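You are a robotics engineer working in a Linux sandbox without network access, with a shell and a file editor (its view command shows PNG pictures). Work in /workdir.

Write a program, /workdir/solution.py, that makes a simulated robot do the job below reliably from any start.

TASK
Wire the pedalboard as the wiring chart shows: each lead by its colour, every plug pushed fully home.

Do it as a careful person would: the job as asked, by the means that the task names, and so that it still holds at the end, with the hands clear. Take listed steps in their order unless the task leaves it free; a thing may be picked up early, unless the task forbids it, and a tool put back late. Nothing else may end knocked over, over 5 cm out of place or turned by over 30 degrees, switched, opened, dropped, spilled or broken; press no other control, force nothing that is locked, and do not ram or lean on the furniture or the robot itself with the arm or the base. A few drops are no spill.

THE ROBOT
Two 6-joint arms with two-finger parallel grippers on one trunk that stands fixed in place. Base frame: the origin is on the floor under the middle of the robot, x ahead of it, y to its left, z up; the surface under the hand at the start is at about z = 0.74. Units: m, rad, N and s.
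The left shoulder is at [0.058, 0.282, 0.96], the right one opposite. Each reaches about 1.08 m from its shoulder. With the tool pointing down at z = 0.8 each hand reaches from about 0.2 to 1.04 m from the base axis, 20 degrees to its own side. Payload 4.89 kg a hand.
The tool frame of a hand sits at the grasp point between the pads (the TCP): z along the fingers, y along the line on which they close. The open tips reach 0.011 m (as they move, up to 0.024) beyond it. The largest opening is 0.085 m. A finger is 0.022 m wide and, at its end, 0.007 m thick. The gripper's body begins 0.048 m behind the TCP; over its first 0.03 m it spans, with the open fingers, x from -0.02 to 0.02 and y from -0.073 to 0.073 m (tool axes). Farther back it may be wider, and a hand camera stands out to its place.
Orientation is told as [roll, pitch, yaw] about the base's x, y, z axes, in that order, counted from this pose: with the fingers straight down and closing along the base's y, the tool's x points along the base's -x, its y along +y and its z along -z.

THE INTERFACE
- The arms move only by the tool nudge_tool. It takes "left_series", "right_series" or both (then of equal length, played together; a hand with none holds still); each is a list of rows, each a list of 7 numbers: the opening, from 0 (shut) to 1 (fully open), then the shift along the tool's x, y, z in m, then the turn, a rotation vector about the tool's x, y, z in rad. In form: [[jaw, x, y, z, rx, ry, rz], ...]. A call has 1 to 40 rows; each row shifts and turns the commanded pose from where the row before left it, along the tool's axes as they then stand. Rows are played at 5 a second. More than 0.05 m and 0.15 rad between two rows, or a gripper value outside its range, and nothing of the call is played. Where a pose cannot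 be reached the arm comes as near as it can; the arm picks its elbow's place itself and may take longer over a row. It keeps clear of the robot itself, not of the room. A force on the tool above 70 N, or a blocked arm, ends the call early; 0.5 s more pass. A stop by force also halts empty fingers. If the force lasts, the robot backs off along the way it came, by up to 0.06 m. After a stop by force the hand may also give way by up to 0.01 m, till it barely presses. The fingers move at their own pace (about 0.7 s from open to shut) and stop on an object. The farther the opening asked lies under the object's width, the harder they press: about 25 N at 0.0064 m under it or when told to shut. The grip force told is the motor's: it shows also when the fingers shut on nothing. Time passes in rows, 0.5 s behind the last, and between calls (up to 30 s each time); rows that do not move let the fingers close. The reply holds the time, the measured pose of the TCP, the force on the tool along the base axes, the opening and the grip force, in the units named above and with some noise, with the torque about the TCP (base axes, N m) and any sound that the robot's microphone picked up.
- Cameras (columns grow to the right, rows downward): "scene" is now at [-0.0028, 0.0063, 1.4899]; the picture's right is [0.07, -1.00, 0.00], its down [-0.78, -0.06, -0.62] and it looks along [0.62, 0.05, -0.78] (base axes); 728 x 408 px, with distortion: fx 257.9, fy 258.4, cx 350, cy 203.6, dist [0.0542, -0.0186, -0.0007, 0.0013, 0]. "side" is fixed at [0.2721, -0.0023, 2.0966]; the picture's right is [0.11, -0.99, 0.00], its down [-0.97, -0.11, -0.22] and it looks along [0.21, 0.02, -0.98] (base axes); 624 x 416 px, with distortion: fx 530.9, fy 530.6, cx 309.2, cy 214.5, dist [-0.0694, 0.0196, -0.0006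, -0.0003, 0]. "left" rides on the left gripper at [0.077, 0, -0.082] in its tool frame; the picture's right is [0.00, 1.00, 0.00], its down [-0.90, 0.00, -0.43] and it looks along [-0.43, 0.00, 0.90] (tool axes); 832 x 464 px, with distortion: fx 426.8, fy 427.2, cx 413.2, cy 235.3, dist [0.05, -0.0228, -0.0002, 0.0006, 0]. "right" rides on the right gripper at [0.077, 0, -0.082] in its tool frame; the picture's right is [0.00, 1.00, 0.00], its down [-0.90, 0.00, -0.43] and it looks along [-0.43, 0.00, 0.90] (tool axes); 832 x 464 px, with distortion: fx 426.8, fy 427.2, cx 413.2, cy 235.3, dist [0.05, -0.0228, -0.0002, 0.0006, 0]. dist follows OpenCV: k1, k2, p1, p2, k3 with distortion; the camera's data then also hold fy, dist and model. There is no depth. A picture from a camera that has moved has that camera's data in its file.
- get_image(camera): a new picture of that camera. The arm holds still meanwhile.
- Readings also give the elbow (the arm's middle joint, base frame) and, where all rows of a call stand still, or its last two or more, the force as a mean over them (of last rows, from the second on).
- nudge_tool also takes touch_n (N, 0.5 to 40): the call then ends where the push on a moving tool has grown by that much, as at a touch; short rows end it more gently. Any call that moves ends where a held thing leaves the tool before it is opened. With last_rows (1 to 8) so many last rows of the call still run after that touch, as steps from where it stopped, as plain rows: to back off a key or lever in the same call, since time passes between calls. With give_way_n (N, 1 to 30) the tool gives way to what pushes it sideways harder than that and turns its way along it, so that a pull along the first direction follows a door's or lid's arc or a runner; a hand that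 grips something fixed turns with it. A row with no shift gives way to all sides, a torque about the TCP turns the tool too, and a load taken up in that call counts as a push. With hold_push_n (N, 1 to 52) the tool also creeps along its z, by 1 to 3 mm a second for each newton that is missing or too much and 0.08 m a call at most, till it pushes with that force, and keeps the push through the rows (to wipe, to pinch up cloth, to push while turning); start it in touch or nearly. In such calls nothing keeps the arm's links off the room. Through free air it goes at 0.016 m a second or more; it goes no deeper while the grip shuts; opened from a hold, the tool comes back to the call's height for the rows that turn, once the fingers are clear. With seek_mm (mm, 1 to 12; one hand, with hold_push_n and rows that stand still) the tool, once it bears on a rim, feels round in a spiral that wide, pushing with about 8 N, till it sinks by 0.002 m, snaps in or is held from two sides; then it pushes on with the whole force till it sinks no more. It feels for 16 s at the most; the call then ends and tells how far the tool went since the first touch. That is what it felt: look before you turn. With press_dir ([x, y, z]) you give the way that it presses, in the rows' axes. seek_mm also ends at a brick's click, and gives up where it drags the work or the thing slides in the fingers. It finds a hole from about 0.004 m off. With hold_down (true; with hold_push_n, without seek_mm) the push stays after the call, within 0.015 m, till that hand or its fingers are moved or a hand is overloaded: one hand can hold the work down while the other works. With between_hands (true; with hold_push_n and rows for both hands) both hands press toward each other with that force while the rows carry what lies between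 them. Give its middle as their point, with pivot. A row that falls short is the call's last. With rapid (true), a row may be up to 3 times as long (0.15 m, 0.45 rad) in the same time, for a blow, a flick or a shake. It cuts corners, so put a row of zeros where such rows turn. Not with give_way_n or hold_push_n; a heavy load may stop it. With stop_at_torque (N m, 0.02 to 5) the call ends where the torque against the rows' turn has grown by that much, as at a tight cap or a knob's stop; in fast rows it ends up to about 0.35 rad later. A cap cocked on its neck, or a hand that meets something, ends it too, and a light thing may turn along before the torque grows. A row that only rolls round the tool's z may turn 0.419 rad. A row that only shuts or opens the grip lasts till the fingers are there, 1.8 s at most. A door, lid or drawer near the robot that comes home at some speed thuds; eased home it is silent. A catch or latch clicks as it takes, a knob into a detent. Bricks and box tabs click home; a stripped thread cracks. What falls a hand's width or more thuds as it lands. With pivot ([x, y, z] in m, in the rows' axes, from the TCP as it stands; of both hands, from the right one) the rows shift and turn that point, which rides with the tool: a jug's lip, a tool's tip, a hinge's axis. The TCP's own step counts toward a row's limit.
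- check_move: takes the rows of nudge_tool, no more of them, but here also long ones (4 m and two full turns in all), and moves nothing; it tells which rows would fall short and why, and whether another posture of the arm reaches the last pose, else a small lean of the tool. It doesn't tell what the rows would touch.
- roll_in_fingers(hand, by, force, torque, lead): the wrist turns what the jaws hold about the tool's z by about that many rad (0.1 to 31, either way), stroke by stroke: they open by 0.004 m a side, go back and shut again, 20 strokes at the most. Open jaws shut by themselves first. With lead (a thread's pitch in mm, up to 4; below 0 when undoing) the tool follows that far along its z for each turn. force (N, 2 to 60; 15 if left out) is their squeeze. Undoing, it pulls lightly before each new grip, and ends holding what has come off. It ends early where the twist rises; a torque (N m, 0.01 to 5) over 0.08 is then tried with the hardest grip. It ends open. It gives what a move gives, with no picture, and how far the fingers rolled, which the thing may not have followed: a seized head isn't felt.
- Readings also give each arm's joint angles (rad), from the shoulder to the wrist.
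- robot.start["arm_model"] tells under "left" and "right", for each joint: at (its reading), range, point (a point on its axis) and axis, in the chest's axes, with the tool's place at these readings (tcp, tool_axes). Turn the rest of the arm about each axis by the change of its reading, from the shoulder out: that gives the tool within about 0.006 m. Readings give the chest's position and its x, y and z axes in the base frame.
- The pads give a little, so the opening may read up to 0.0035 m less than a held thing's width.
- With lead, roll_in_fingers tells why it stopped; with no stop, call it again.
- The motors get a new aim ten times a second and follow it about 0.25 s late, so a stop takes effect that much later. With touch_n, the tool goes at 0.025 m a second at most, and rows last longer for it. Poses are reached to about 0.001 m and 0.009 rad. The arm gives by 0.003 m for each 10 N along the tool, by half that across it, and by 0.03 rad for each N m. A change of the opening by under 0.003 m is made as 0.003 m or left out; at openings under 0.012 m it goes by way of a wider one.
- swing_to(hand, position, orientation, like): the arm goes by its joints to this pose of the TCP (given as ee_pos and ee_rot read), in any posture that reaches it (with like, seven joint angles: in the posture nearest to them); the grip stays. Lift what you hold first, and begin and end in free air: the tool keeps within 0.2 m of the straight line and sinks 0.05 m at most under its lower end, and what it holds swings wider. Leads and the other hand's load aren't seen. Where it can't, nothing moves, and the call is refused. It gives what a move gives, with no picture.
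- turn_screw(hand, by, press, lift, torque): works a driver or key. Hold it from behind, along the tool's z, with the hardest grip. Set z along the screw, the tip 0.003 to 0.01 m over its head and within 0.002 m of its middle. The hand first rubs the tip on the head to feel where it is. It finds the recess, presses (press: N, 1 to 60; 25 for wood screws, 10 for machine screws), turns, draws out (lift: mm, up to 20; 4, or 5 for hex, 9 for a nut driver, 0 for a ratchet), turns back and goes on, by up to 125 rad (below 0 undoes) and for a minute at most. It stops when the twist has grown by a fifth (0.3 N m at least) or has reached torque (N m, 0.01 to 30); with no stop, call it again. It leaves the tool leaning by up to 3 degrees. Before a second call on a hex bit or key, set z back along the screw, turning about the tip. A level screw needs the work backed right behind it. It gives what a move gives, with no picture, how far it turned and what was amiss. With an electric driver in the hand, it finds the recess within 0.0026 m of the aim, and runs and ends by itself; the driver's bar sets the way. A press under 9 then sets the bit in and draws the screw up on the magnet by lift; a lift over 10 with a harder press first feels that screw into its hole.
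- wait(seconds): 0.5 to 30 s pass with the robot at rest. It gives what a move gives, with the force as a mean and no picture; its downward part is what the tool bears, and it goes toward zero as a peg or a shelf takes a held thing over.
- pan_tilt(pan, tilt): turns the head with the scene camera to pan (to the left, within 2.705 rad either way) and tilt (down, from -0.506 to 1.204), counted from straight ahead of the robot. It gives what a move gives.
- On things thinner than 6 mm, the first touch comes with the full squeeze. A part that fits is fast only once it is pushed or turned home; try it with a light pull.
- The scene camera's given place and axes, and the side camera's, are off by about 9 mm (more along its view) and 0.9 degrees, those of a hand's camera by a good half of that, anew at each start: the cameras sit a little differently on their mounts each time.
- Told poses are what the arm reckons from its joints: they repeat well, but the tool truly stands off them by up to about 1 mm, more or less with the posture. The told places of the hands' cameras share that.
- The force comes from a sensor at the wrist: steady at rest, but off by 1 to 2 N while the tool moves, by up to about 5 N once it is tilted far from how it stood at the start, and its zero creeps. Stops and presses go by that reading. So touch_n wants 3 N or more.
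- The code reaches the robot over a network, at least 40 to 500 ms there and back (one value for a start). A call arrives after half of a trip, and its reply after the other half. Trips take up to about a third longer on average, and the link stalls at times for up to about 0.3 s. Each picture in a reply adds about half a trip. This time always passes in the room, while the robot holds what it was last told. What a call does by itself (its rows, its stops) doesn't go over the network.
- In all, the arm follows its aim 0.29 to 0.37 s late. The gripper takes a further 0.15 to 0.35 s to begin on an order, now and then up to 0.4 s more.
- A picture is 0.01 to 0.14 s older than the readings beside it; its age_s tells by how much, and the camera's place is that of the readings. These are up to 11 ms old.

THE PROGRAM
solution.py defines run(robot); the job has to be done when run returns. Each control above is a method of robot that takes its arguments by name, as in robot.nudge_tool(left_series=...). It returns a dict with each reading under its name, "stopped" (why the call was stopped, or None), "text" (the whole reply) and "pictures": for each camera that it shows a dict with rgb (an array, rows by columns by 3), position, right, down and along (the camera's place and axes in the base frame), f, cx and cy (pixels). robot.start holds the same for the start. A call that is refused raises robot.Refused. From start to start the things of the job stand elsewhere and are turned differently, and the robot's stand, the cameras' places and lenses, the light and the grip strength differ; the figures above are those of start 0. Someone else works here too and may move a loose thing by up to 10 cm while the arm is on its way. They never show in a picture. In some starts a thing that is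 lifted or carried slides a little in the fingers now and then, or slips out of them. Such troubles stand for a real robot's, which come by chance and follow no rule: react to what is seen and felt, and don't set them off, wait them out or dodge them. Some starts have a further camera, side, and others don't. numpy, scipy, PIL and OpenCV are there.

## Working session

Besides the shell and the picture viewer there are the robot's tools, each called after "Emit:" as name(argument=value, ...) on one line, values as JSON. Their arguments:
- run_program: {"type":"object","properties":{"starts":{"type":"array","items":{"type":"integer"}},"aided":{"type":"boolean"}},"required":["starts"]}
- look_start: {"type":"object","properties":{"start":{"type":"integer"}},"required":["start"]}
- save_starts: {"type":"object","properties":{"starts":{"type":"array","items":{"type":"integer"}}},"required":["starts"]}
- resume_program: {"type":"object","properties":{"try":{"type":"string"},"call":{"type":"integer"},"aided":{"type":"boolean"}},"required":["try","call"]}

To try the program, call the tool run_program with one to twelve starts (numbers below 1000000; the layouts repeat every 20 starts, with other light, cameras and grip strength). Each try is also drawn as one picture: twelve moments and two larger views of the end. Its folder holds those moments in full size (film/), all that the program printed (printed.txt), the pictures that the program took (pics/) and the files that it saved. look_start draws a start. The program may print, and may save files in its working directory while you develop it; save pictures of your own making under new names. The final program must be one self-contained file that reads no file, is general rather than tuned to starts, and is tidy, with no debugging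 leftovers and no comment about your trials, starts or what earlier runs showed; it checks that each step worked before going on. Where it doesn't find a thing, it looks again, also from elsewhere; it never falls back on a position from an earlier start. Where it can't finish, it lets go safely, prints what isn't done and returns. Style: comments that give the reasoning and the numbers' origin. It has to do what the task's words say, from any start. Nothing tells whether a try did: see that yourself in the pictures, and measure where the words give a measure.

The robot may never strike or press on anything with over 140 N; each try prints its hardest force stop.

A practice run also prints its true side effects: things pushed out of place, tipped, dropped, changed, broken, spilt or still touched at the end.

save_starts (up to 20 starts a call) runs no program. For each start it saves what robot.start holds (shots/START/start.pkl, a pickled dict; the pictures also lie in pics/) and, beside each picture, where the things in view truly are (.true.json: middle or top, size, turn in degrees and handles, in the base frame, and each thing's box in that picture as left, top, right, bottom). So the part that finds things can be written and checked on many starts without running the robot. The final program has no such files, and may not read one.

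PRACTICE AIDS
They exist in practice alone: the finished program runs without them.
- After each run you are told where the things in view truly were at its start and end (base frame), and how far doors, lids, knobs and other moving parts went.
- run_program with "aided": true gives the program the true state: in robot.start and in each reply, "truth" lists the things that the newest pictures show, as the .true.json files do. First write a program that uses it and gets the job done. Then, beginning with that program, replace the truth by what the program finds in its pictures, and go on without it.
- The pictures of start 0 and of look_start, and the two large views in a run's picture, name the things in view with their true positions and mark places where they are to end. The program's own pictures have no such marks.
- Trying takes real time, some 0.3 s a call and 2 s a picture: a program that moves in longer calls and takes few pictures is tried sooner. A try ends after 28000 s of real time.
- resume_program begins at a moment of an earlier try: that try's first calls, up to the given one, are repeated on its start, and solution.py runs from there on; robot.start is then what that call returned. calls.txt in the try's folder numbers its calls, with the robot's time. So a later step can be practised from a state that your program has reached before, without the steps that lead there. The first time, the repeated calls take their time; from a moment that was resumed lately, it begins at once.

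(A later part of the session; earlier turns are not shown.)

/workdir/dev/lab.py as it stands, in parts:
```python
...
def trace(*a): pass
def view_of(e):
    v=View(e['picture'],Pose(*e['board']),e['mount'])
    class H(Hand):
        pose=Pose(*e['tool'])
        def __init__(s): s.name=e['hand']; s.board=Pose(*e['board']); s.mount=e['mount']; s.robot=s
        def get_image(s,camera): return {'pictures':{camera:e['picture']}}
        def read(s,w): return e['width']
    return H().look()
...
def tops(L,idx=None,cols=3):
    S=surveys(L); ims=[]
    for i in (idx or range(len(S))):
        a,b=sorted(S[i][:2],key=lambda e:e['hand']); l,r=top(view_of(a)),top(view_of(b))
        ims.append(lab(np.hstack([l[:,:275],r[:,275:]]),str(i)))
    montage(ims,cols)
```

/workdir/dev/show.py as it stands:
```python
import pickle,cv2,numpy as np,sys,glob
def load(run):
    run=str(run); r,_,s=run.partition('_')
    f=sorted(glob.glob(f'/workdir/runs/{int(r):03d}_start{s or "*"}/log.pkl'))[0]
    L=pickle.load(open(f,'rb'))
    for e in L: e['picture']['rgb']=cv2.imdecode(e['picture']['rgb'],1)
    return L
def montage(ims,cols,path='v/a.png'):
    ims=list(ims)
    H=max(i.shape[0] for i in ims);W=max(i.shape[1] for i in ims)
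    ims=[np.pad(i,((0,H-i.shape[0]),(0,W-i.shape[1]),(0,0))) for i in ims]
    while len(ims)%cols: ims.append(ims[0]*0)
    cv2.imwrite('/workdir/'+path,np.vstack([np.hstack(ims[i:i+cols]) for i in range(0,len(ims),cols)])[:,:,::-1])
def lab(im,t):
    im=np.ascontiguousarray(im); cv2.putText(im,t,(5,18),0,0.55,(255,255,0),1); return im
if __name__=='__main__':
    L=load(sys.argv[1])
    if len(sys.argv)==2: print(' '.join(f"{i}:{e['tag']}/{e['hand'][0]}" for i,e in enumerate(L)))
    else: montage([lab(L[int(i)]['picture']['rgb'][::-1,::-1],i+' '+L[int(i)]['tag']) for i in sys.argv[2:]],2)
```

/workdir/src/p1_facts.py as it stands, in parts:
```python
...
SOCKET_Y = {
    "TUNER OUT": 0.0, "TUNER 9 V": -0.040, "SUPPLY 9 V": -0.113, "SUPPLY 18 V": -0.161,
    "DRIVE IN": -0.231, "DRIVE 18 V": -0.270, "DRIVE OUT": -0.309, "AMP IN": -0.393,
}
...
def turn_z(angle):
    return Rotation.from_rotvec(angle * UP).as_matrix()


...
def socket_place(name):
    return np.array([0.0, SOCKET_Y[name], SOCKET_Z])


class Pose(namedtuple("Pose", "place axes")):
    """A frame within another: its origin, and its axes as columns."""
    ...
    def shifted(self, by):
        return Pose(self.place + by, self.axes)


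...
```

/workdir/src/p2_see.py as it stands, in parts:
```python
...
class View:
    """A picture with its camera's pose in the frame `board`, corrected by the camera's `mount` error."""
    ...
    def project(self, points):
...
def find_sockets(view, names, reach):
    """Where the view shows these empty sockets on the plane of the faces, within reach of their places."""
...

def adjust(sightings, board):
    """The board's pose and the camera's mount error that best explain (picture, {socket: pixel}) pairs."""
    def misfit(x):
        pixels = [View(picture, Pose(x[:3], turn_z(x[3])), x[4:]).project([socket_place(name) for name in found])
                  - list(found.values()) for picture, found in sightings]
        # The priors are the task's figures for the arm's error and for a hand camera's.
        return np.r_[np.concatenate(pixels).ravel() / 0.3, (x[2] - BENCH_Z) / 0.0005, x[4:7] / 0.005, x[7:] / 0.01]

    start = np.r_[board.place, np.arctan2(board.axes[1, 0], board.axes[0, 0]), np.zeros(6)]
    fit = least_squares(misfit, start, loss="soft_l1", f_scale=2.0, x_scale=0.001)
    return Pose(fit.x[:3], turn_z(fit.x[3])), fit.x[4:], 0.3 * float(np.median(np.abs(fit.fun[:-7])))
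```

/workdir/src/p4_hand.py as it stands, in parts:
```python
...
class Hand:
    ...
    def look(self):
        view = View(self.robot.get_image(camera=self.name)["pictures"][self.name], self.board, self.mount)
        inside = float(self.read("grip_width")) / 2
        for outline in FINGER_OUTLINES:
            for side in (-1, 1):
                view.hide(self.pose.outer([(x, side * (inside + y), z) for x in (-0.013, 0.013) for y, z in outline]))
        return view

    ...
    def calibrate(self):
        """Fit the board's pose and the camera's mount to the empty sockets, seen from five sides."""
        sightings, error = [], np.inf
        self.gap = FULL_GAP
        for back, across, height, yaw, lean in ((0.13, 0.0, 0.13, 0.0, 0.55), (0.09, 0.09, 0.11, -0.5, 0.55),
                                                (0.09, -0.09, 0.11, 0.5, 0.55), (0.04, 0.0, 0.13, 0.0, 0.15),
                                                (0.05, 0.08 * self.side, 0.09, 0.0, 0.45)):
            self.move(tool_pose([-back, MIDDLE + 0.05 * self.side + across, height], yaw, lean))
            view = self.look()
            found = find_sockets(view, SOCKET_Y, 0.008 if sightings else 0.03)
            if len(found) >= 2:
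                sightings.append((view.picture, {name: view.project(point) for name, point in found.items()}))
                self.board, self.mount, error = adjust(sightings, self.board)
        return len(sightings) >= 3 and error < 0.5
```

```bash
cd /workdir; cut -c1-170 runs/012_start10/trace.txt | grep -v "^  ready\|^  matches" | head -50; grep -h "^calib" runs/01[12]*/trace.txt
```

```text
calibrated l@22 0.8736 False [842. 277. 740.] 0 [0. 0. 0. 0. 0. 0.]
calibrated r@43 0.8736 True [832.7 271.2 739.7] 1.892 [ 0.3 -4.9 -7.7 -0.1  2.5 -7.6]
round 2 0 [(52.9, 'AMP IN'), (53.1, 'TUNER 9 V')]
AMP IN r@88 b[-101.  -547.5    7.6] y-12.4 t-0.3
  rooms 2 [ 84  45 -10] [91 45 -3] [98 45  6]
 inspect r@99 b[-100.6 -547.1    7.4] y-11.8 t-0.5 0.8981
  rooms 2 [ 85  45 -10] [92 45 -3] [99 45  6]
  entry [-0.  0.  0.] 5.815
 pick r@113 [1.  0.3 0.2] 0.014 36.2
  withdraw 0
 sight r@124 0.745 [0.4 1.4 0.5] [0.5 0.6] [-0.  0.  0.]
  entered [12.1  0.2 -1.4] [ 0.7  0.4 -1.1] 0.0001892
  shoved [ -33.  -393.9   59.3] [-12.   -0.2   1.8] True
round 2 1 [(51.6, 'TUNER 9 V')]
TUNER 9 V l@180 y[-183.3   52.    12.6] y2.1 t2.1
  rooms 0 [99 48 -1] [99 49 -6] [ 99  50 -11]
 inspect l@191 y[-183.7   54.7   12.5] y2.4 t-0.8 0.86
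  rooms 0 [99 56  0] [99 56 -5] [ 99  57 -10]
  entry [ 8. -0.  0.] 7.828
 pick l@204 [-0.2 -0.2  3.2] 0 26.6
TUNER 9 V: the fingers did not close on the body alone
round 2 1 [(55.9, 'TUNER 9 V')]
TUNER 9 V l@244 y[-182.7   44.7   11. ] y-0.8 t-1.2
  rooms 0 [99 55 -5] [ 99  56 -10] [ 99  57 -11]
 inspect l@260 y[-183.3   47.3   13.4] y-0.4 t-1.1 0.8562
  rooms 0 [99 58 -6] [ 99  58 -10] [ 99  59 -11]
  entry [12. -4.  0.] 6.399
 pick l@273 [ 1.3 -0.1  2. ] 0 26.9
TUNER 9 V: the fingers did not close on the body alone
round 2 1 [(58.2, 'TUNER 9 V')]
TUNER 9 V l@312 y[-182.1   38.    13.6] y-3.3 t3.5
 pull l@312 [0.2 0.2 0.4 0.6 0.8 1.  1.2 1.5 2.2] [-0.7 50.  -0. ]
  entry [-0. -0.  0.] 6.271
  pinched 0
TUNER 9 V: the fingers did not close on the cord
round 2 1 [(61.3, 'TUNER 9 V')]
TUNER 9 V l@373 y[-182.8   50.    13.8] y9.4 t3.7
  rooms 0 [99 45 -3] [99 46 -8] [ 99  46 -11]
 inspect l@388 y[-182.7   52.3   12.2] y10.5 t-0.2 0.8705
  rooms 0 [99 50 -1] [99 51 -6] [ 99  51 -11]
  entry [ 8. -0.  0.] 7.02
 pick l@400 [ 0.3 -0.3  3.7] 0 29.6
TUNER 9 V: the fingers did not close on the body alone
round 2 1 [(63.6, 'TUNER 9 V')]
TUNER 9 V l@439 y[-181.8   44.8   13.4] y4.8 t3.5
  rooms 0 [99 45 -1] [99 46 -6] [ 99  47 -11]
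 inspect l@454 y[-182.5   47.2   12.5] y5.6 t-1.0 0.8669
  rooms 0 [99 56  0] [99 57 -5] [ 99  57 -10]
  entry [ 8. -0.  0.] 7.905
 pick l@466 [-0.2 -0.5  2.6] 0 27.4
calibrated l@20 0.8561 True [683.3 219.8 739.3] -2.06 [-0.8  1.1 -7.6  0.9  2.1 -1.1]
calibrated r@38 0.8561 True [680.8 220.1 739.7] 2.556 [-1.9  4.5 -2.5 -0.2  4.2  1.1]
calibrated l@18 0.8538 True [732.4 268.2 738.9] -0.3482 [ -1.1  -4.1  -4.2  -6.2   3.  -10.2]
calibrated r@36 0.8538 True [733.  270.4 741. ] -1.863 [  1.8   0.6 -11.6   7.9  -1.9   0.8]
calibrated l@19 0.8768 True [832.6 120.3 739. ] 0.183 [ 5.6 -0.7  2.4 -7.8 -4.8 -1.6]
calibrated r@38 0.8768 True [831.7 120.3 741. ] 1.689 [ 0.1 -0.8  8.9  2.7  0.  -7. ]
calibrated l@22 0.8592 True [832.8 120.5 739.6] 2.4 [ 1.1 -5.8  6.  -4.3  5.   7. ]
calibrated r@40 0.8592 True [832.9 119.4 740.9] 0.8788 [  0.7  -2.8  -7.3   2.1  -3.8 -10.3]
calibrated l@21 0.859 True [832.  220.9 740.6] 1.82 [-3.4  7.  -2.2  6.9  7.6 -1. ]
calibrated r@38 0.859 True [832.9 219.5 740.4] 0.4588 [ 0.7 -2.   1.1 -2.8 -0.8 -4.6]
calibrated l@22 0.8736 False [842. 277. 740.] 0 [0. 0. 0. 0. 0. 0.]
calibrated r@43 0.8736 True [832.7 271.2 739.7] 1.892 [ 0.3 -4.9 -7.7 -0.1  2.5 -7.6]
calibrated l@19 0.8665 True [832.2 220.5 739.4] 0.3882 [-0.5 -1.1  2.8  1.6 -2.7  6.6]
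calibrated r@37 0.8665 True [832.6 220.  740.5] 1.245 [ 3.6 -5.5 -1.4 -6.3 -6.   1.3]
calibrated l@22 0.8527 True [732.2 120.7 739.1] 2.745 [ -0.7  -4.6 -10.8  -2.1   8.1  -5.7]
calibrated r@40 0.8527 True [731.3 120.6 740.3] 2.514 [  1.4   2.  -11.9  -3.6  -9.6 -11.5]
calibrated l@17 0.8617 True [682.3 321.1 739.4] 2.39 [-3.9 -2.6  2.9  2.5  2.6  2.4]
calibrated r@33 0.8617 True [683.4 320.1 740.7] 0.3876 [-3.8  3.  -7.2 -1.6 -1.6  1. ]
calibrated l@18 0.853 True [782.3 270.3 738.7] -1.173 [-1.9  0.1  1.2 -3.1 -6.5  1.9]
calibrated r@33 0.853 True [783.4 269.6 741.4] 0.6101 [ 0.6 -2.7  5.6 -1.9 -4.5 -1.1]
calibrated l@21 0.8743 True [882.5 219.8 739. ] 0.7702 [ -1.   -7.1   4.  -10.9  -6.9   0.8]
calibrated r@41 0.8743 True [884.  219.7 742.4] -0.9835 [-4.3 -2.8  3.7  6.9 -5.9 -6. ]
calibrated l@18 0.8296 True [682.4 169.5 739.3] -1.973 [-3.4  2.1 -4.8 -5.5 -2.2  0.7]
calibrated r@33 0.8296 True [683.2 168.9 740.8] 0.04635 [ 0.6 -2.  -3.3 -3.7  8.1  1.5]
```

```bash
cd /workdir; cut -c1-170 runs/012_start6/trace.txt | grep -v "^  ready\|^  matches" | awk '/^round 8 6/{f=1} f' | head -60; cat > /tmp/a.py <<'E'
exec(open('/workdir/dev/lab.py').read())
L=load('12_6'); tops(L,(0,3,4,5,6,7,8,9,10))
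E
python3 /tmp/a.py
```

```text
round 8 6 [(35.0, 'AMP IN'), (38.6, 'TUNER OUT')]
AMP IN r@450 b[ -18.6 -557.2    6.9] y-20.8 t-11.3
  rooms 0 [ 28  -8 -11] [ 29 -10 -11] [ 30  -7 -11]
 inspect r@462 b[ -18.1 -558.8    7.3] y-37.3 t-0.4 0.9371
  rooms 0 [ 24  -5 -10] [ 25 -10 -11] [ 25 -11 -11]
  entry [ 4. 28.  0.] 5.53
 pick r@474 [ 0.3  0.1 -0.9] 0.0136 23.6
  withdraw 0
 sight r@487 0.68 [-0.  -0.5 -0. ] [0.2 1.2] [-0.  0.  0.]
  entered [19.6 -0.3  0.2] [ 1.3  0.  -0.3] 0.4001
  shoved [ -17.2 -392.5   59.4] [-17.8  -2.6   4.4] True
round 8 7 [(25.8, 'TUNER OUT')]
TUNER OUT l@518 r[-150.8 -164.     8.3] y47.8 t-0.3
  rooms 0 [ 81 -11 -11] [ 82 -11 -11] [ 82 -10 -11]
 inspect l@527 r[-150.1 -163.6    6.2] y47.9 t-0.0 0.7247
  rooms 0 [ 80 -11 -11] [ 81 -11 -11] [ 81 -11 -11]
  entry [16. -8.  0.] 6.973
TUNER OUT: something is under the fingers
round 8 7 [(28.2, 'TUNER OUT')]
TUNER OUT l@553 r[-150.6 -162.3    8.3] y48.5 t-0.3
 pull l@553 [13.6 13.8 13.3  3.5  1.5  1.2  1.2  1.5  2.1] [ 35.  -35.7  -0. ]
  entry [-0. -0.  0.] 16.07
  pinched 0.0033
round 8 7 [(29.8, 'TUNER OUT')]
TUNER OUT l@593 r[-146.1 -180.4    8.3] y69.2 t0.3
  rooms 0 [ 62  -1 -11] [ 69  -3 -11] [69 -5 -4]
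 inspect l@604 r[-145.4 -180.4    7.5] y69.2 t0.3 0.9404
  rooms 0 [ 62  -1 -11] [ 68  -3 -11] [68 -5 -4]
  entry [16.  4.  0.] 5.199
 pick l@614 [ 0.3 -0.3  0.8] 0.0141 23.1
  withdraw 21.02
 sight l@629 0.6378 [-0.2  0.1 -0.2] [-0.2  2. ] [-0.2 -0.2 -0.3]
  entered [19.6 -0.1  0.2] [ 0.4 -1.1  0.2] -0.2013
  shoved [-17.3  -0.4  61.1] [-17.6  -1.9   4.2] True
 check TUNER OUT r[ 0.9 -0.1 40.9] y0.3 t-0.6 0.9088
 check TUNER 9 V y[  0.8 -40.3  40.8] y0.3 t0.0 0.9193
 check SUPPLY 9 V y[   0.7 -113.5   40.8] y-0.3 t0.0 0.9025
 check SUPPLY 18 V w[   0.6 -161.6   41.1] y-1.1 t0.8 0.8437
 check DRIVE IN r[   0.6 -231.2   41.8] y0.3 t-0.1 0.9209
 check DRIVE 18 V w[   0.4 -270.1   41.6] y0.1 t-1.6 0.9055
 check DRIVE OUT b[   0.7 -309.1   41.6] y-0.2 t0.0 0.9397
 check AMP IN b[   0.9 -393.1   41.4] y-0.1 t1.3 0.9536
round 8 8 []
All eight plugs are home.
```

View /workdir/v/a.png

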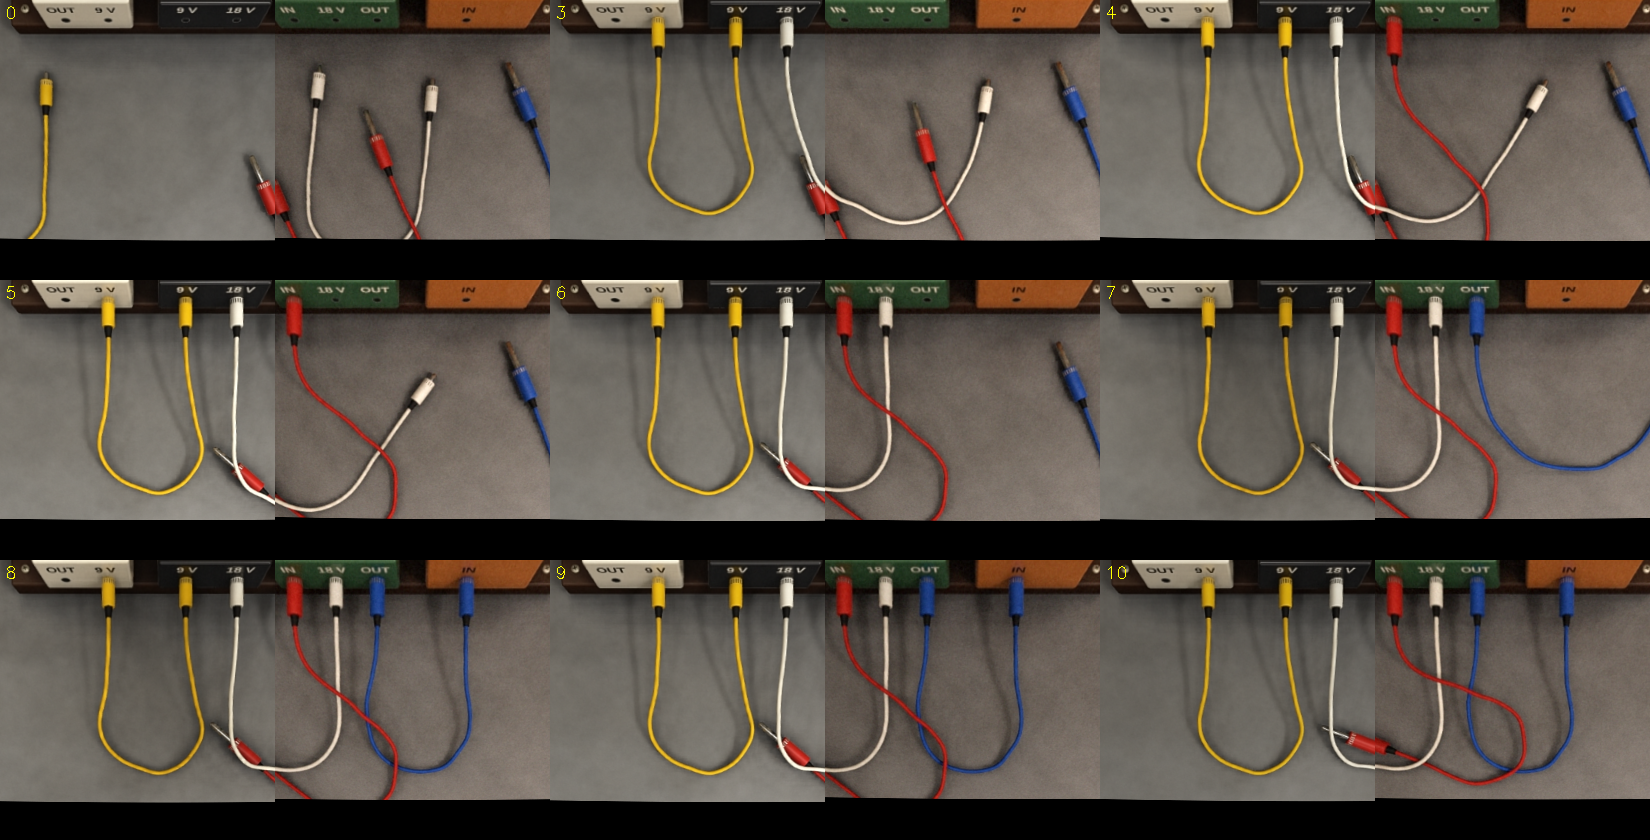

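```bash
cd /workdir; cat > /tmp/a.py <<'E'
exec(open('/workdir/dev/lab.py').read())
L=load('12_10'); ims=[]
for e in L[:5]+L[5:6]:
    v=view_of(e); f=find_sockets(v,SOCKET_Y,0.03); print(e['hand'],len(f),{k:(p-socket_place(k))[1:]*1000 for k,p in f.items()})
    im=v.rgb.copy()
    for n in SOCKET_Y: cv2.drawMarker(im,tuple(int(x) for x in v.project(socket_place(n))),(255,0,255),0,8)
    ims.append(im[::-1,::-1])
montage([ims[i] for i in (0,1,3,5)],2)
E
python3 /tmp/a.py
```

```text
left 1 {'DRIVE OUT': array([-14.4,  15.8])}
left 1 {'TUNER 9 V': array([-11.,  -7.])}
left 1 {'DRIVE OUT': array([-6.2, 17. ])}
left 1 {'DRIVE OUT': array([ 14. , -10.2])}
left 0 {}
right 7 {'TUNER 9 V': array([-8.4,  1.2]), 'SUPPLY 9 V': array([-7.8,  0.6]), 'SUPPLY 18 V': array([-7.4,  0.2]), 'DRIVE IN': array([-7.2, -0.2]), 'DRIVE 18 V': array([-7.2, -0.4]), 'DRIVE OUT': array([-7. , -0.8]), 'AMP IN': array([-7.2, -1.4])}
```

View /workdir/v/a.png

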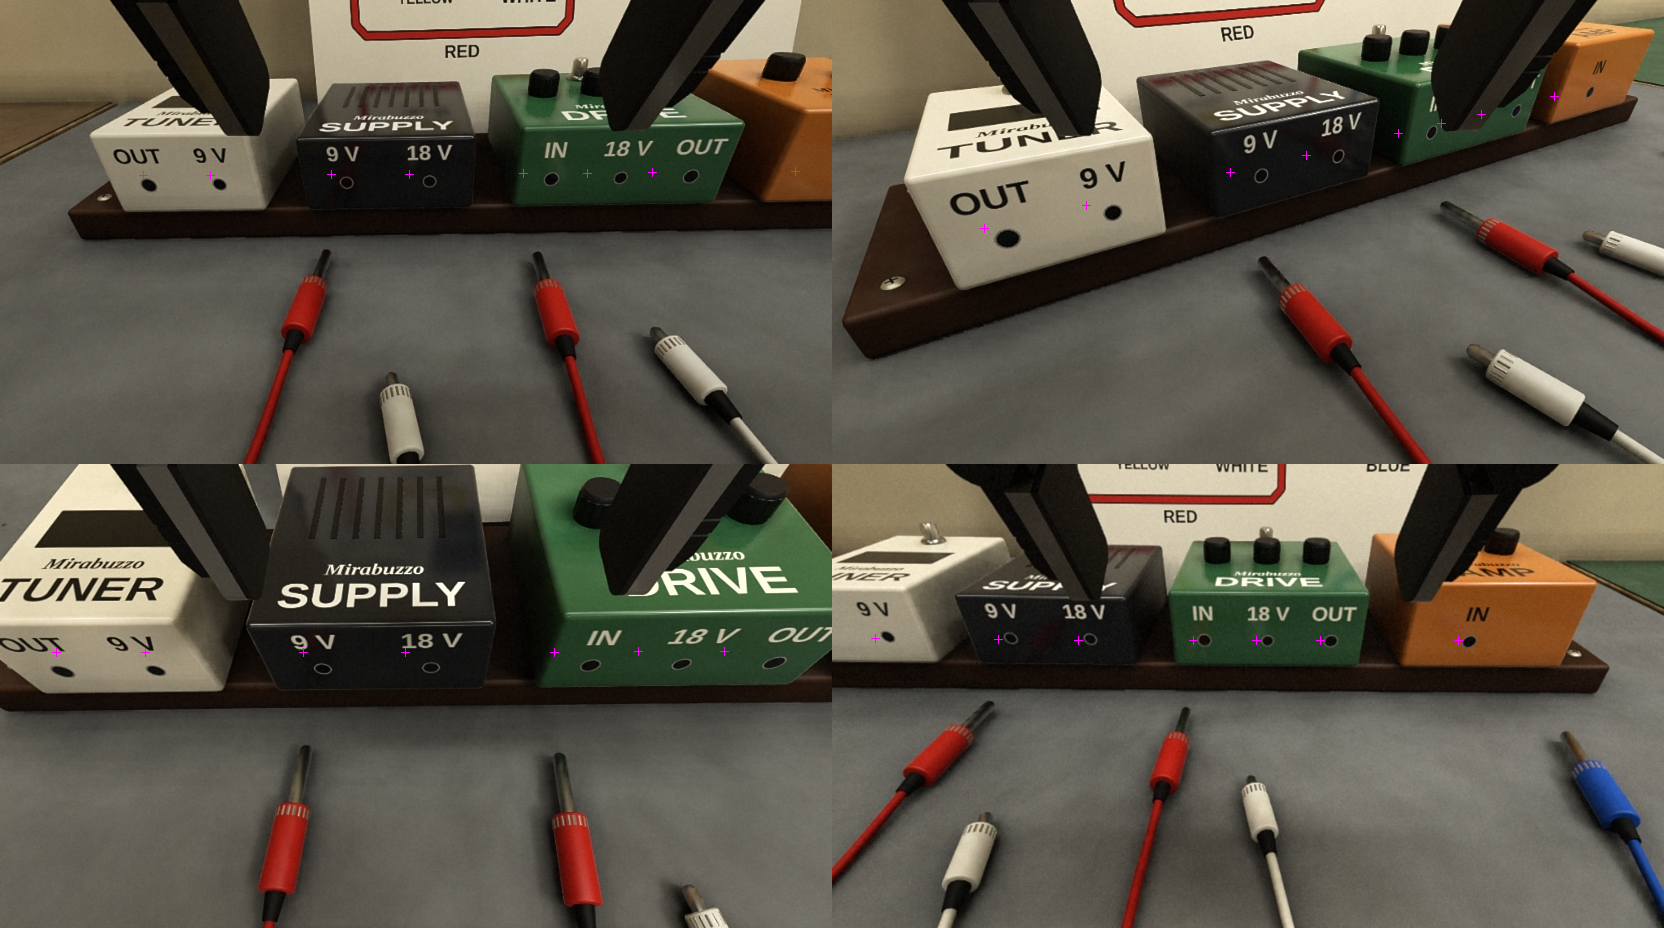

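```bash
cd /workdir; python3 - <<'E'
f='src/p2_see.py'; s=open(f).read()
s=s.replace('''def adjust(sightings, board):''','''def socket_pixels(picture, board, mount, rough):
    """The pixels at which a picture shows the empty sockets. A rough board may be 4 cm off, in depth too."""
    def pixels(depth):
        view = View(picture, board.shifted(depth * board.axes[:, 0]), mount)
        return {name: view.project(at) for name, at in find_sockets(view, SOCKET_Y, 0.04 if rough else 0.008).items()}

    return max(map(pixels, sorted(np.linspace(-0.04, 0.04, 11), key=abs) if rough else [0.0]), key=len)


def adjust(sightings, board):''')
open(f,'w').write(s)
f='src/p4_hand.py'; s=open(f).read()
a=s.index("            view = self.look()\n            found = find_sockets"); b=s.index("                self.board, self.mount, error")
s=s[:a]+'''            picture = self.look().picture
            found = socket_pixels(picture, self.board, self.mount, rough=not sightings)
            if len(found) >= (2 if sightings else 4):
                sightings.append((picture, found))
'''+s[b:]
open(f,'w').write(s)
E
cat > /tmp/a.py <<'E'
exec(open('/workdir/dev/lab.py').read())
import time
rng=np.random.default_rng(1)
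for run in ('11_0','11_4','11_8','11_18','12_1','12_2','12_3','12_5','12_6','12_7','12_9','12_10'):
    L=load(run); out=[]
    for h,es in (('l',L[:5]),('r',L[5:10])):
        ref=Pose(*[e for e in L[10:] if e['hand']=='right'][0]['board'])
        for k in range(2):
            t=time.time()
            board=Pose(ref.place+rng.uniform(-0.028,0.028,3)*[1,1,0],turn_z(rng.uniform(-0.025,0.025))); mount=np.zeros(6); S=[]; err=9; n=[]
            for e in es:
                f=socket_pixels(e['picture'],board,mount,not S); n.append(len(f))
                if len(f)>=(2 if S else 4): S.append((e['picture'],f)); board,mount,err=adjust(S,board)
            out.append('%s %s %.2f %.1f'%(h,''.join(map(str,n)),err,np.linalg.norm(board.place-ref.place)*1000))
    print(run,out,round(time.time()-t,1))
E
python3 /tmp/a.py
```

```text
11_0 ['l 86675 0.12 2.4', 'l 86675 0.12 2.3', 'r 75664 0.15 0.1', 'r 75664 0.13 0.1'] 1.6
11_4 ['l 86675 0.08 2.1', 'l 76675 0.08 2.0', 'r 65664 0.12 0.3', 'r 65664 0.14 0.3'] 1.3
11_8 ['l 87775 0.13 1.9', 'l 77775 0.17 1.8', 'r 66764 0.13 0.3', 'r 76764 0.11 0.2'] 1.4
11_18 ['l 78675 0.30 3.2', 'l 88675 0.27 3.0', 'r 65764 0.09 0.1', 'r 75764 0.12 0.0'] 1.4
12_1 ['l 85575 0.14 1.7', 'l 85575 0.14 1.7', 'r 75764 0.11 0.1', 'r 65764 0.11 0.1'] 1.3
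12_2 ['l 86675 0.15 1.2', 'l 76675 0.13 1.3', 'r 76764 0.13 0.1', 'r 76764 0.15 0.2'] 1.4
12_3 ['l 85775 0.17 1.7', 'l 85775 0.18 1.7', 'r 75764 0.12 0.4', 'r 75764 0.14 0.2'] 1.5
12_5 ['l 87675 0.08 2.0', 'l 87675 0.09 2.1', 'r 65664 0.11 0.6', 'r 75664 0.13 0.6'] 1.4
12_6 ['l 86675 0.15 2.8', 'l 86675 0.16 2.7', 'r 65764 0.14 0.1', 'r 75764 0.15 0.2'] 1.3
12_7 ['l 87775 0.12 3.6', 'l 77775 0.17 3.7', 'r 66664 0.12 0.2', 'r 76664 0.12 0.2'] 1.3
12_9 ['l 86675 0.19 1.7', 'l 76675 0.14 1.5', 'r 65764 0.12 0.2', 'r 75764 0.14 0.2'] 1.4
12_10 ['l 77774 0.15 1.8', 'l 77774 0.15 1.8', 'r 76764 0.16 0.2', 'r 76764 0.15 0.3'] 1.4
```

```bash
cd /workdir; cat > dev/stat.py <<'E'
import re,sys,glob,numpy as np
np.set_printoptions(precision=1,suppress=True,linewidth=200)
num=lambda l:[float(x) for x in re.findall(r'-?\d+\.?\d*(?:e-?\d+)?',l)]
ent=[];sh=[];si=[];pk=[];ck=[];ins=[]
for f in sorted(sum((glob.glob(f'/workdir/runs/{int(r):03d}_*/trace.txt') for r in sys.argv[1:]),[])):
    name=f.split('/')[-2]; T=open(f).read().split('\n'); notes=[]; cur=''; ready=None
    if any(l.startswith('calib') and 'False' in l for l in T): continue
    for l in T:
        if re.match(r'[A-Z 0-9]+ [lr]@',l): cur=l.split('@')[0]; t=l.split('@')[1].split()[0]; col=l.split('@')[1].split()[1][0]
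        elif l.startswith('  ready'): ready=num(l)
        elif l.startswith('  entered'):
            n=num(l); ent.append([col in 'rb']+n[:3]+ready)
            if n[0]<3.2: notes.append(f'{cur}@{t} rim {n[0]} ready{ready[1:]}')
        elif l.startswith('  shoved'):
            n=num(l); sh.append(n[3:6])
            if 'False' in l: notes.append(f'{cur}@{t} NOSNAP {n[3:6]}')
        elif l.startswith(' sight'):
            n=num(l.split('@')[1])[1:]; si.append(n)
            if abs(n[1])>0.9 or abs(n[5])>2.2 or abs(n[4])>2: notes.append(f'{cur}@{t} moved {n[:6]}')
        elif l.startswith(' pick'): n=num(l.split('@')[1])[1:]; pk.append(n[:3]+[n[3]*1000-(14 if col in 'rb' else 12),n[4]])
        elif l.startswith(' check'): n=num(l.split('[')[1]); ck.append([n[0],n[2],n[3],n[4],n[5]*10])
        elif l.startswith(' inspect'): ins.append(num(l)[-1])
        elif l.startswith('round') and not l.startswith('round 8'): notes.append(l[:10])
        elif ': ' in l or l.startswith((' pull',' press')): notes.append(l[:60])
    print(name,' | '.join(notes))
def st(n,a):
    a=np.array(a,float); print(n,len(a),'mean',a.mean(0),'sd',a.std(0),'min',a.min(0),'max',a.max(0))
E=np.array(ent,float); print('DC depths',np.sort(E[E[:,0]==0,1])[:14],'jack',np.sort(E[E[:,0]==1,1])[:14])
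st('in',E[E[:,1]>3.2,2:]); st('shove',sh); st('sight',np.array(si)*([10]+[1]*8)); st('pick',pk); st('check',ck); print('inspect',sorted(ins)[:5])
E
mv dev/stat.py dev/stats.py; python3 dev/stats.py 12
```

```text
012_start1 
012_start2 
012_start3 SUPPLY 9 V l@134 rim 0.8 ready[-0.9, -0.5] | DRIVE 18 V r@281 moved [0.5665, 0.7, 0.5, 0.7, 0.3, 3.1] | DRIVE OUT r@484 moved [0.69, 0.5, 0.4, 0.4, 0.2, 2.5] | DRIVE OUT r@484 rim 3.1 ready[-0.0, 0.4]
012_start5 DRIVE 18 V l@311 moved [0.5101, 0.1, -0.1, 0.1, 0.7, 2.3]
012_start6 TUNER OUT: something is under the fingers | TUNER OUT: something is under the fingers |  pull l@553 [13.6 13.8 13.3  3.5  1.5  1.2  1.2  1.5  2.1] [
012_start7 AMP IN r@385 moved [0.6884, 0.3, 0.5, 0.4, -0.1, 5.0]
012_start9 SUPPLY 9 V l@286 rim 2.6 ready[-0.8, -0.3]
DC depths [0.8 2.6 4.1 4.3 4.4 4.5 4.6 4.7 4.8 4.8 4.8 4.9 5.  5. ] jack [ 3.1 14.4 15.4 17.6 18.3 18.6 18.9 19.  19.2 19.2 19.2 19.3 19.4 19.4]
in 55 mean [ 0.   0.1 -3.1 -0.1  0.4] sd [0.2 0.4 0.4 0.4 0.4] min [-0.4 -0.7 -4.  -1.1 -0.6] max [ 0.7  0.9 -2.3  0.9  1.8]
shove 56 mean [-17.3   0.3   2.8] sd [2.1 2.  1.5] min [-24.6  -4.4  -0.5] max [-12.9   4.1   6. ]
sight 58 mean [ 6.2 -0.   0.  -0.   0.   0.7  0.  -0.   0.1] sd [0.8 0.2 0.5 0.3 0.3 1.  0.1 0.2 0.1] min [ 4.2 -0.5 -1.3 -0.6 -0.6 -0.8 -0.2 -0.4 -0.3] max [8.  0.7 0.7 0.7 0.7 5.  0.3 0.4 0.4]
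pick 56 mean [ 0.3 -0.1 -0.1 -0.1 35.7] sd [0.4 0.4 1.  0.2 6.1] min [-0.8 -1.  -1.6 -0.5 23.1] max [ 1.1  1.3  3.1  0.2 42.3]
check 56 mean [ 0.6 41.5  0.  -0.4  9. ] sd [0.3 0.5 0.4 0.8 0.3] min [-0.1 40.7 -1.1 -2.3  7.8] max [ 1.3 42.4  1.2  1.6  9.5]
inspect [0.7094, 0.7247, 0.8124, 0.8149, 0.817]
```

```bash
cd /workdir; wc -l src/*.py; cat build.py; cat src/p1_facts.py
```

```text
  143 src/p1_facts.py
  294 src/p2_see.py
  209 src/p3_plan.py
  113 src/p4_hand.py
  307 src/p5_job.py
 1066 total
import sys,glob
src=''.join(open(f).read() for f in sorted(glob.glob('/workdir/src/p*.py')))
if len(sys.argv)>1:
    src+=open('/workdir/dev/tail.py').read()+open(f'/workdir/dev/{sys.argv[1]}.py').read()
else:
    src='\n'.join(l for l in src.split('\n') if not l.strip().startswith(('trace(','DEBUG')))
compile(src,'solution.py','exec'); open('/workdir/solution.py','w').write(src)
"""Wire the pedalboard: four leads, eight plugs, each pushed home in its socket.

The head camera finds the board, and the board's sockets then calibrate both hand cameras. From there
on the program works in rounds: survey the bench, choose the plug whose turn leaves the most room for
the rest, and seat it. Each round starts from new pictures, so whatever slipped, fell or was moved is
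simply dealt with in a later one.

Lengths are in m, angles in rad. Unless said otherwise, places are in the board's frame: the origin on
the bench below the TUNER OUT socket, x into the sockets, y to the left, z up.
"""
from collections import namedtuple
from functools import cached_property, lru_cache

import cv2
import numpy as np
from scipy.optimize import least_squares
from scipy.spatial.distance import cdist
from scipy.spatial.transform import Rotation

AHEAD, LEFT, UP = np.eye(3)

# The board's build, measured by triangulation in hand camera pictures.
BENCH_Z = 0.74  # In the base frame, from the task.
SOCKET_Z = 0.0412
SOCKET_Y = {
    "TUNER OUT": 0.0, "TUNER 9 V": -0.040, "SUPPLY 9 V": -0.113, "SUPPLY 18 V": -0.161,
    "DRIVE IN": -0.231, "DRIVE 18 V": -0.270, "DRIVE OUT": -0.309, "AMP IN": -0.393,
}
PEDALS = (  # Left edge, right edge, height, colour.
    (0.020, -0.063, 0.070, (200, 200, 185)),
    (-0.089, -0.187, 0.068, (35, 35, 38)),
    (-0.212, -0.328, 0.072, (45, 105, 60)),
    (-0.354, -0.454, 0.078, (185, 110, 45)),
)
PLANK_LEFT, PLANK_RIGHT, PLANK_HEIGHT = 0.04, -0.474, 0.025
PLANK_COLOUR, BENCH_COLOUR = (30, 18, 15), (80, 82, 85)
MIDDLE = (PLANK_LEFT + PLANK_RIGHT) / 2

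# The leads, measured likewise. A plug is a metal pin, a coloured body and a tapering black boot.
Kind = namedtuple("Kind", "radius body pin")
JACK = Kind(0.007, 0.034, 0.030)
BARREL = Kind(0.006, 0.026, 0.010)
BOOT, BOOT_RADIUS = 0.0105, 0.0035
ROUNDING = 0.0008  # Of the body's two rims.
KNURL = 0.0061  # A band of grey ribs ends this far behind the nose.
CORD_LENGTH, CORD_RADIUS = 0.33, 0.002
SEAT = 0.0006  # The nose of a seated body lies this far behind the plane of the socket's ring.

# The wiring chart: each lead's plugs, its left and its right socket, and the weights on red, green and
# blue that bring out its colour.
Lead = namedtuple("Lead", "kind sockets tint")
LEADS = {
    "red": Lead(JACK, ("TUNER OUT", "DRIVE IN"), (1.2, -1.2, 0.0)),
    "yellow": Lead(BARREL, ("TUNER 9 V", "SUPPLY 9 V"), (0.5, 0.5, -1.0)),
    "white": Lead(BARREL, ("SUPPLY 18 V", "DRIVE 18 V"), (0.25, 0.25, 0.3)),
    "blue": Lead(JACK, ("DRIVE OUT", "AMP IN"), (-1.0, -0.6, 1.6)),
}

# The gripper.
FULL_GAP = 0.085
TIP = 0.024  # Nearly shut fingers reach this far beyond the TCP.
FINGER_OUTLINES = (  # A finger and its knuckle, as (out from the pad's face, along the tool's z).
    ((0.0, TIP), (0.0145, TIP), (0.0145, -0.02), (0.0, -0.02)),
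    ((0.0, -0.017), (0.033, -0.017), (0.06, -0.05), (0.0, -0.05)),
)
LEAN = 0.15  # Leaning forward adds 36 mm of reach; more would take the pads' front off a lying plug.
STIFFNESS = 3200  # N/m of the arm along a plug.
GRIP_BACK = 0.016  # Half a finger's width and 5 mm of air to the pedal's face, counted from the nose.
PLAY = 0.010  # The open jaws leave 5 mm on each side of a body.
STANDOFF = 0.012  # From this far the pin no longer hides the socket from the camera.
CARRY_Z = 0.062  # A carried plug passes 7 mm above a seated one.
SNAG = 6  # N: well above the wrist sensor's 2 N of error, and too little to draw a seated plug.

CELL = 0.002  # Of the grid in which leads are looked for: a cord's radius.


# ---------------------------------------------------------------- geometry

def unit(v):
    return v / np.linalg.norm(v, axis=-1, keepdims=True)


def turn_z(angle):
    return Rotation.from_rotvec(angle * UP).as_matrix()


def grid(origin, row_axis, rows, column_axis, columns):
    return origin + rows[:, None, None] * row_axis + columns[None, :, None] * column_axis


def socket_place(name):
    return np.array([0.0, SOCKET_Y[name], SOCKET_Z])


class Pose(namedtuple("Pose", "place axes")):
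    """A frame within another: its origin, and its axes as columns."""

    def outer(self, points):
        return self.place + np.asarray(points) @ self.axes.T

    def inner(self, points):
        return (np.asarray(points) - self.place) @ self.axes

    def then(self, pose):
        return Pose(self.outer(pose.place), self.axes @ pose.axes)

    def inverse(self):
        return Pose(self.inner(np.zeros(3)), self.axes.T)

    def shifted(self, by):
        return Pose(self.place + by, self.axes)


def tool_pose(place, yaw=0.0, lean=0.0):
    """The tool pointing down, leant forward and then turned about the vertical."""
    return Pose(np.asarray(place, float), Rotation.from_euler("yz", [np.pi - lean, yaw]).as_matrix())


def plug_axes(yaw, tilt):
    return Rotation.from_euler("yz", np.stack([-tilt, yaw], axis=-1)).as_matrix()


class Plug:
    """A plug of some lead. Its frame sits at the body's nose with x along the pin; tilt lifts the pin."""

    def __init__(self, colour, nose, yaw=0.0, tilt=0.0):
        self.colour, self.kind = colour, LEADS[colour].kind
        self.nose, self.yaw, self.tilt = np.array(nose, float), (yaw + np.pi) % (2 * np.pi) - np.pi, tilt
        self.pose = Pose(self.nose, plug_axes(yaw, tilt))
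        self.axis = self.pose.axes[:, 0]
        self.middle, self.tail = self.behind(self.kind.body / 2), self.behind(self.kind.body + BOOT)

    @classmethod
    def at(cls, colour, pose):
        x, y, z = pose.axes[:, 0]
        return cls(colour, pose.place, np.arctan2(y, x), np.arcsin(z))

    def behind(self, distance):
        return self.nose - np.multiply.outer(distance, self.axis)


def seated(colour, socket):
    return Plug(colour, socket_place(socket) + SEAT * AHEAD)
```

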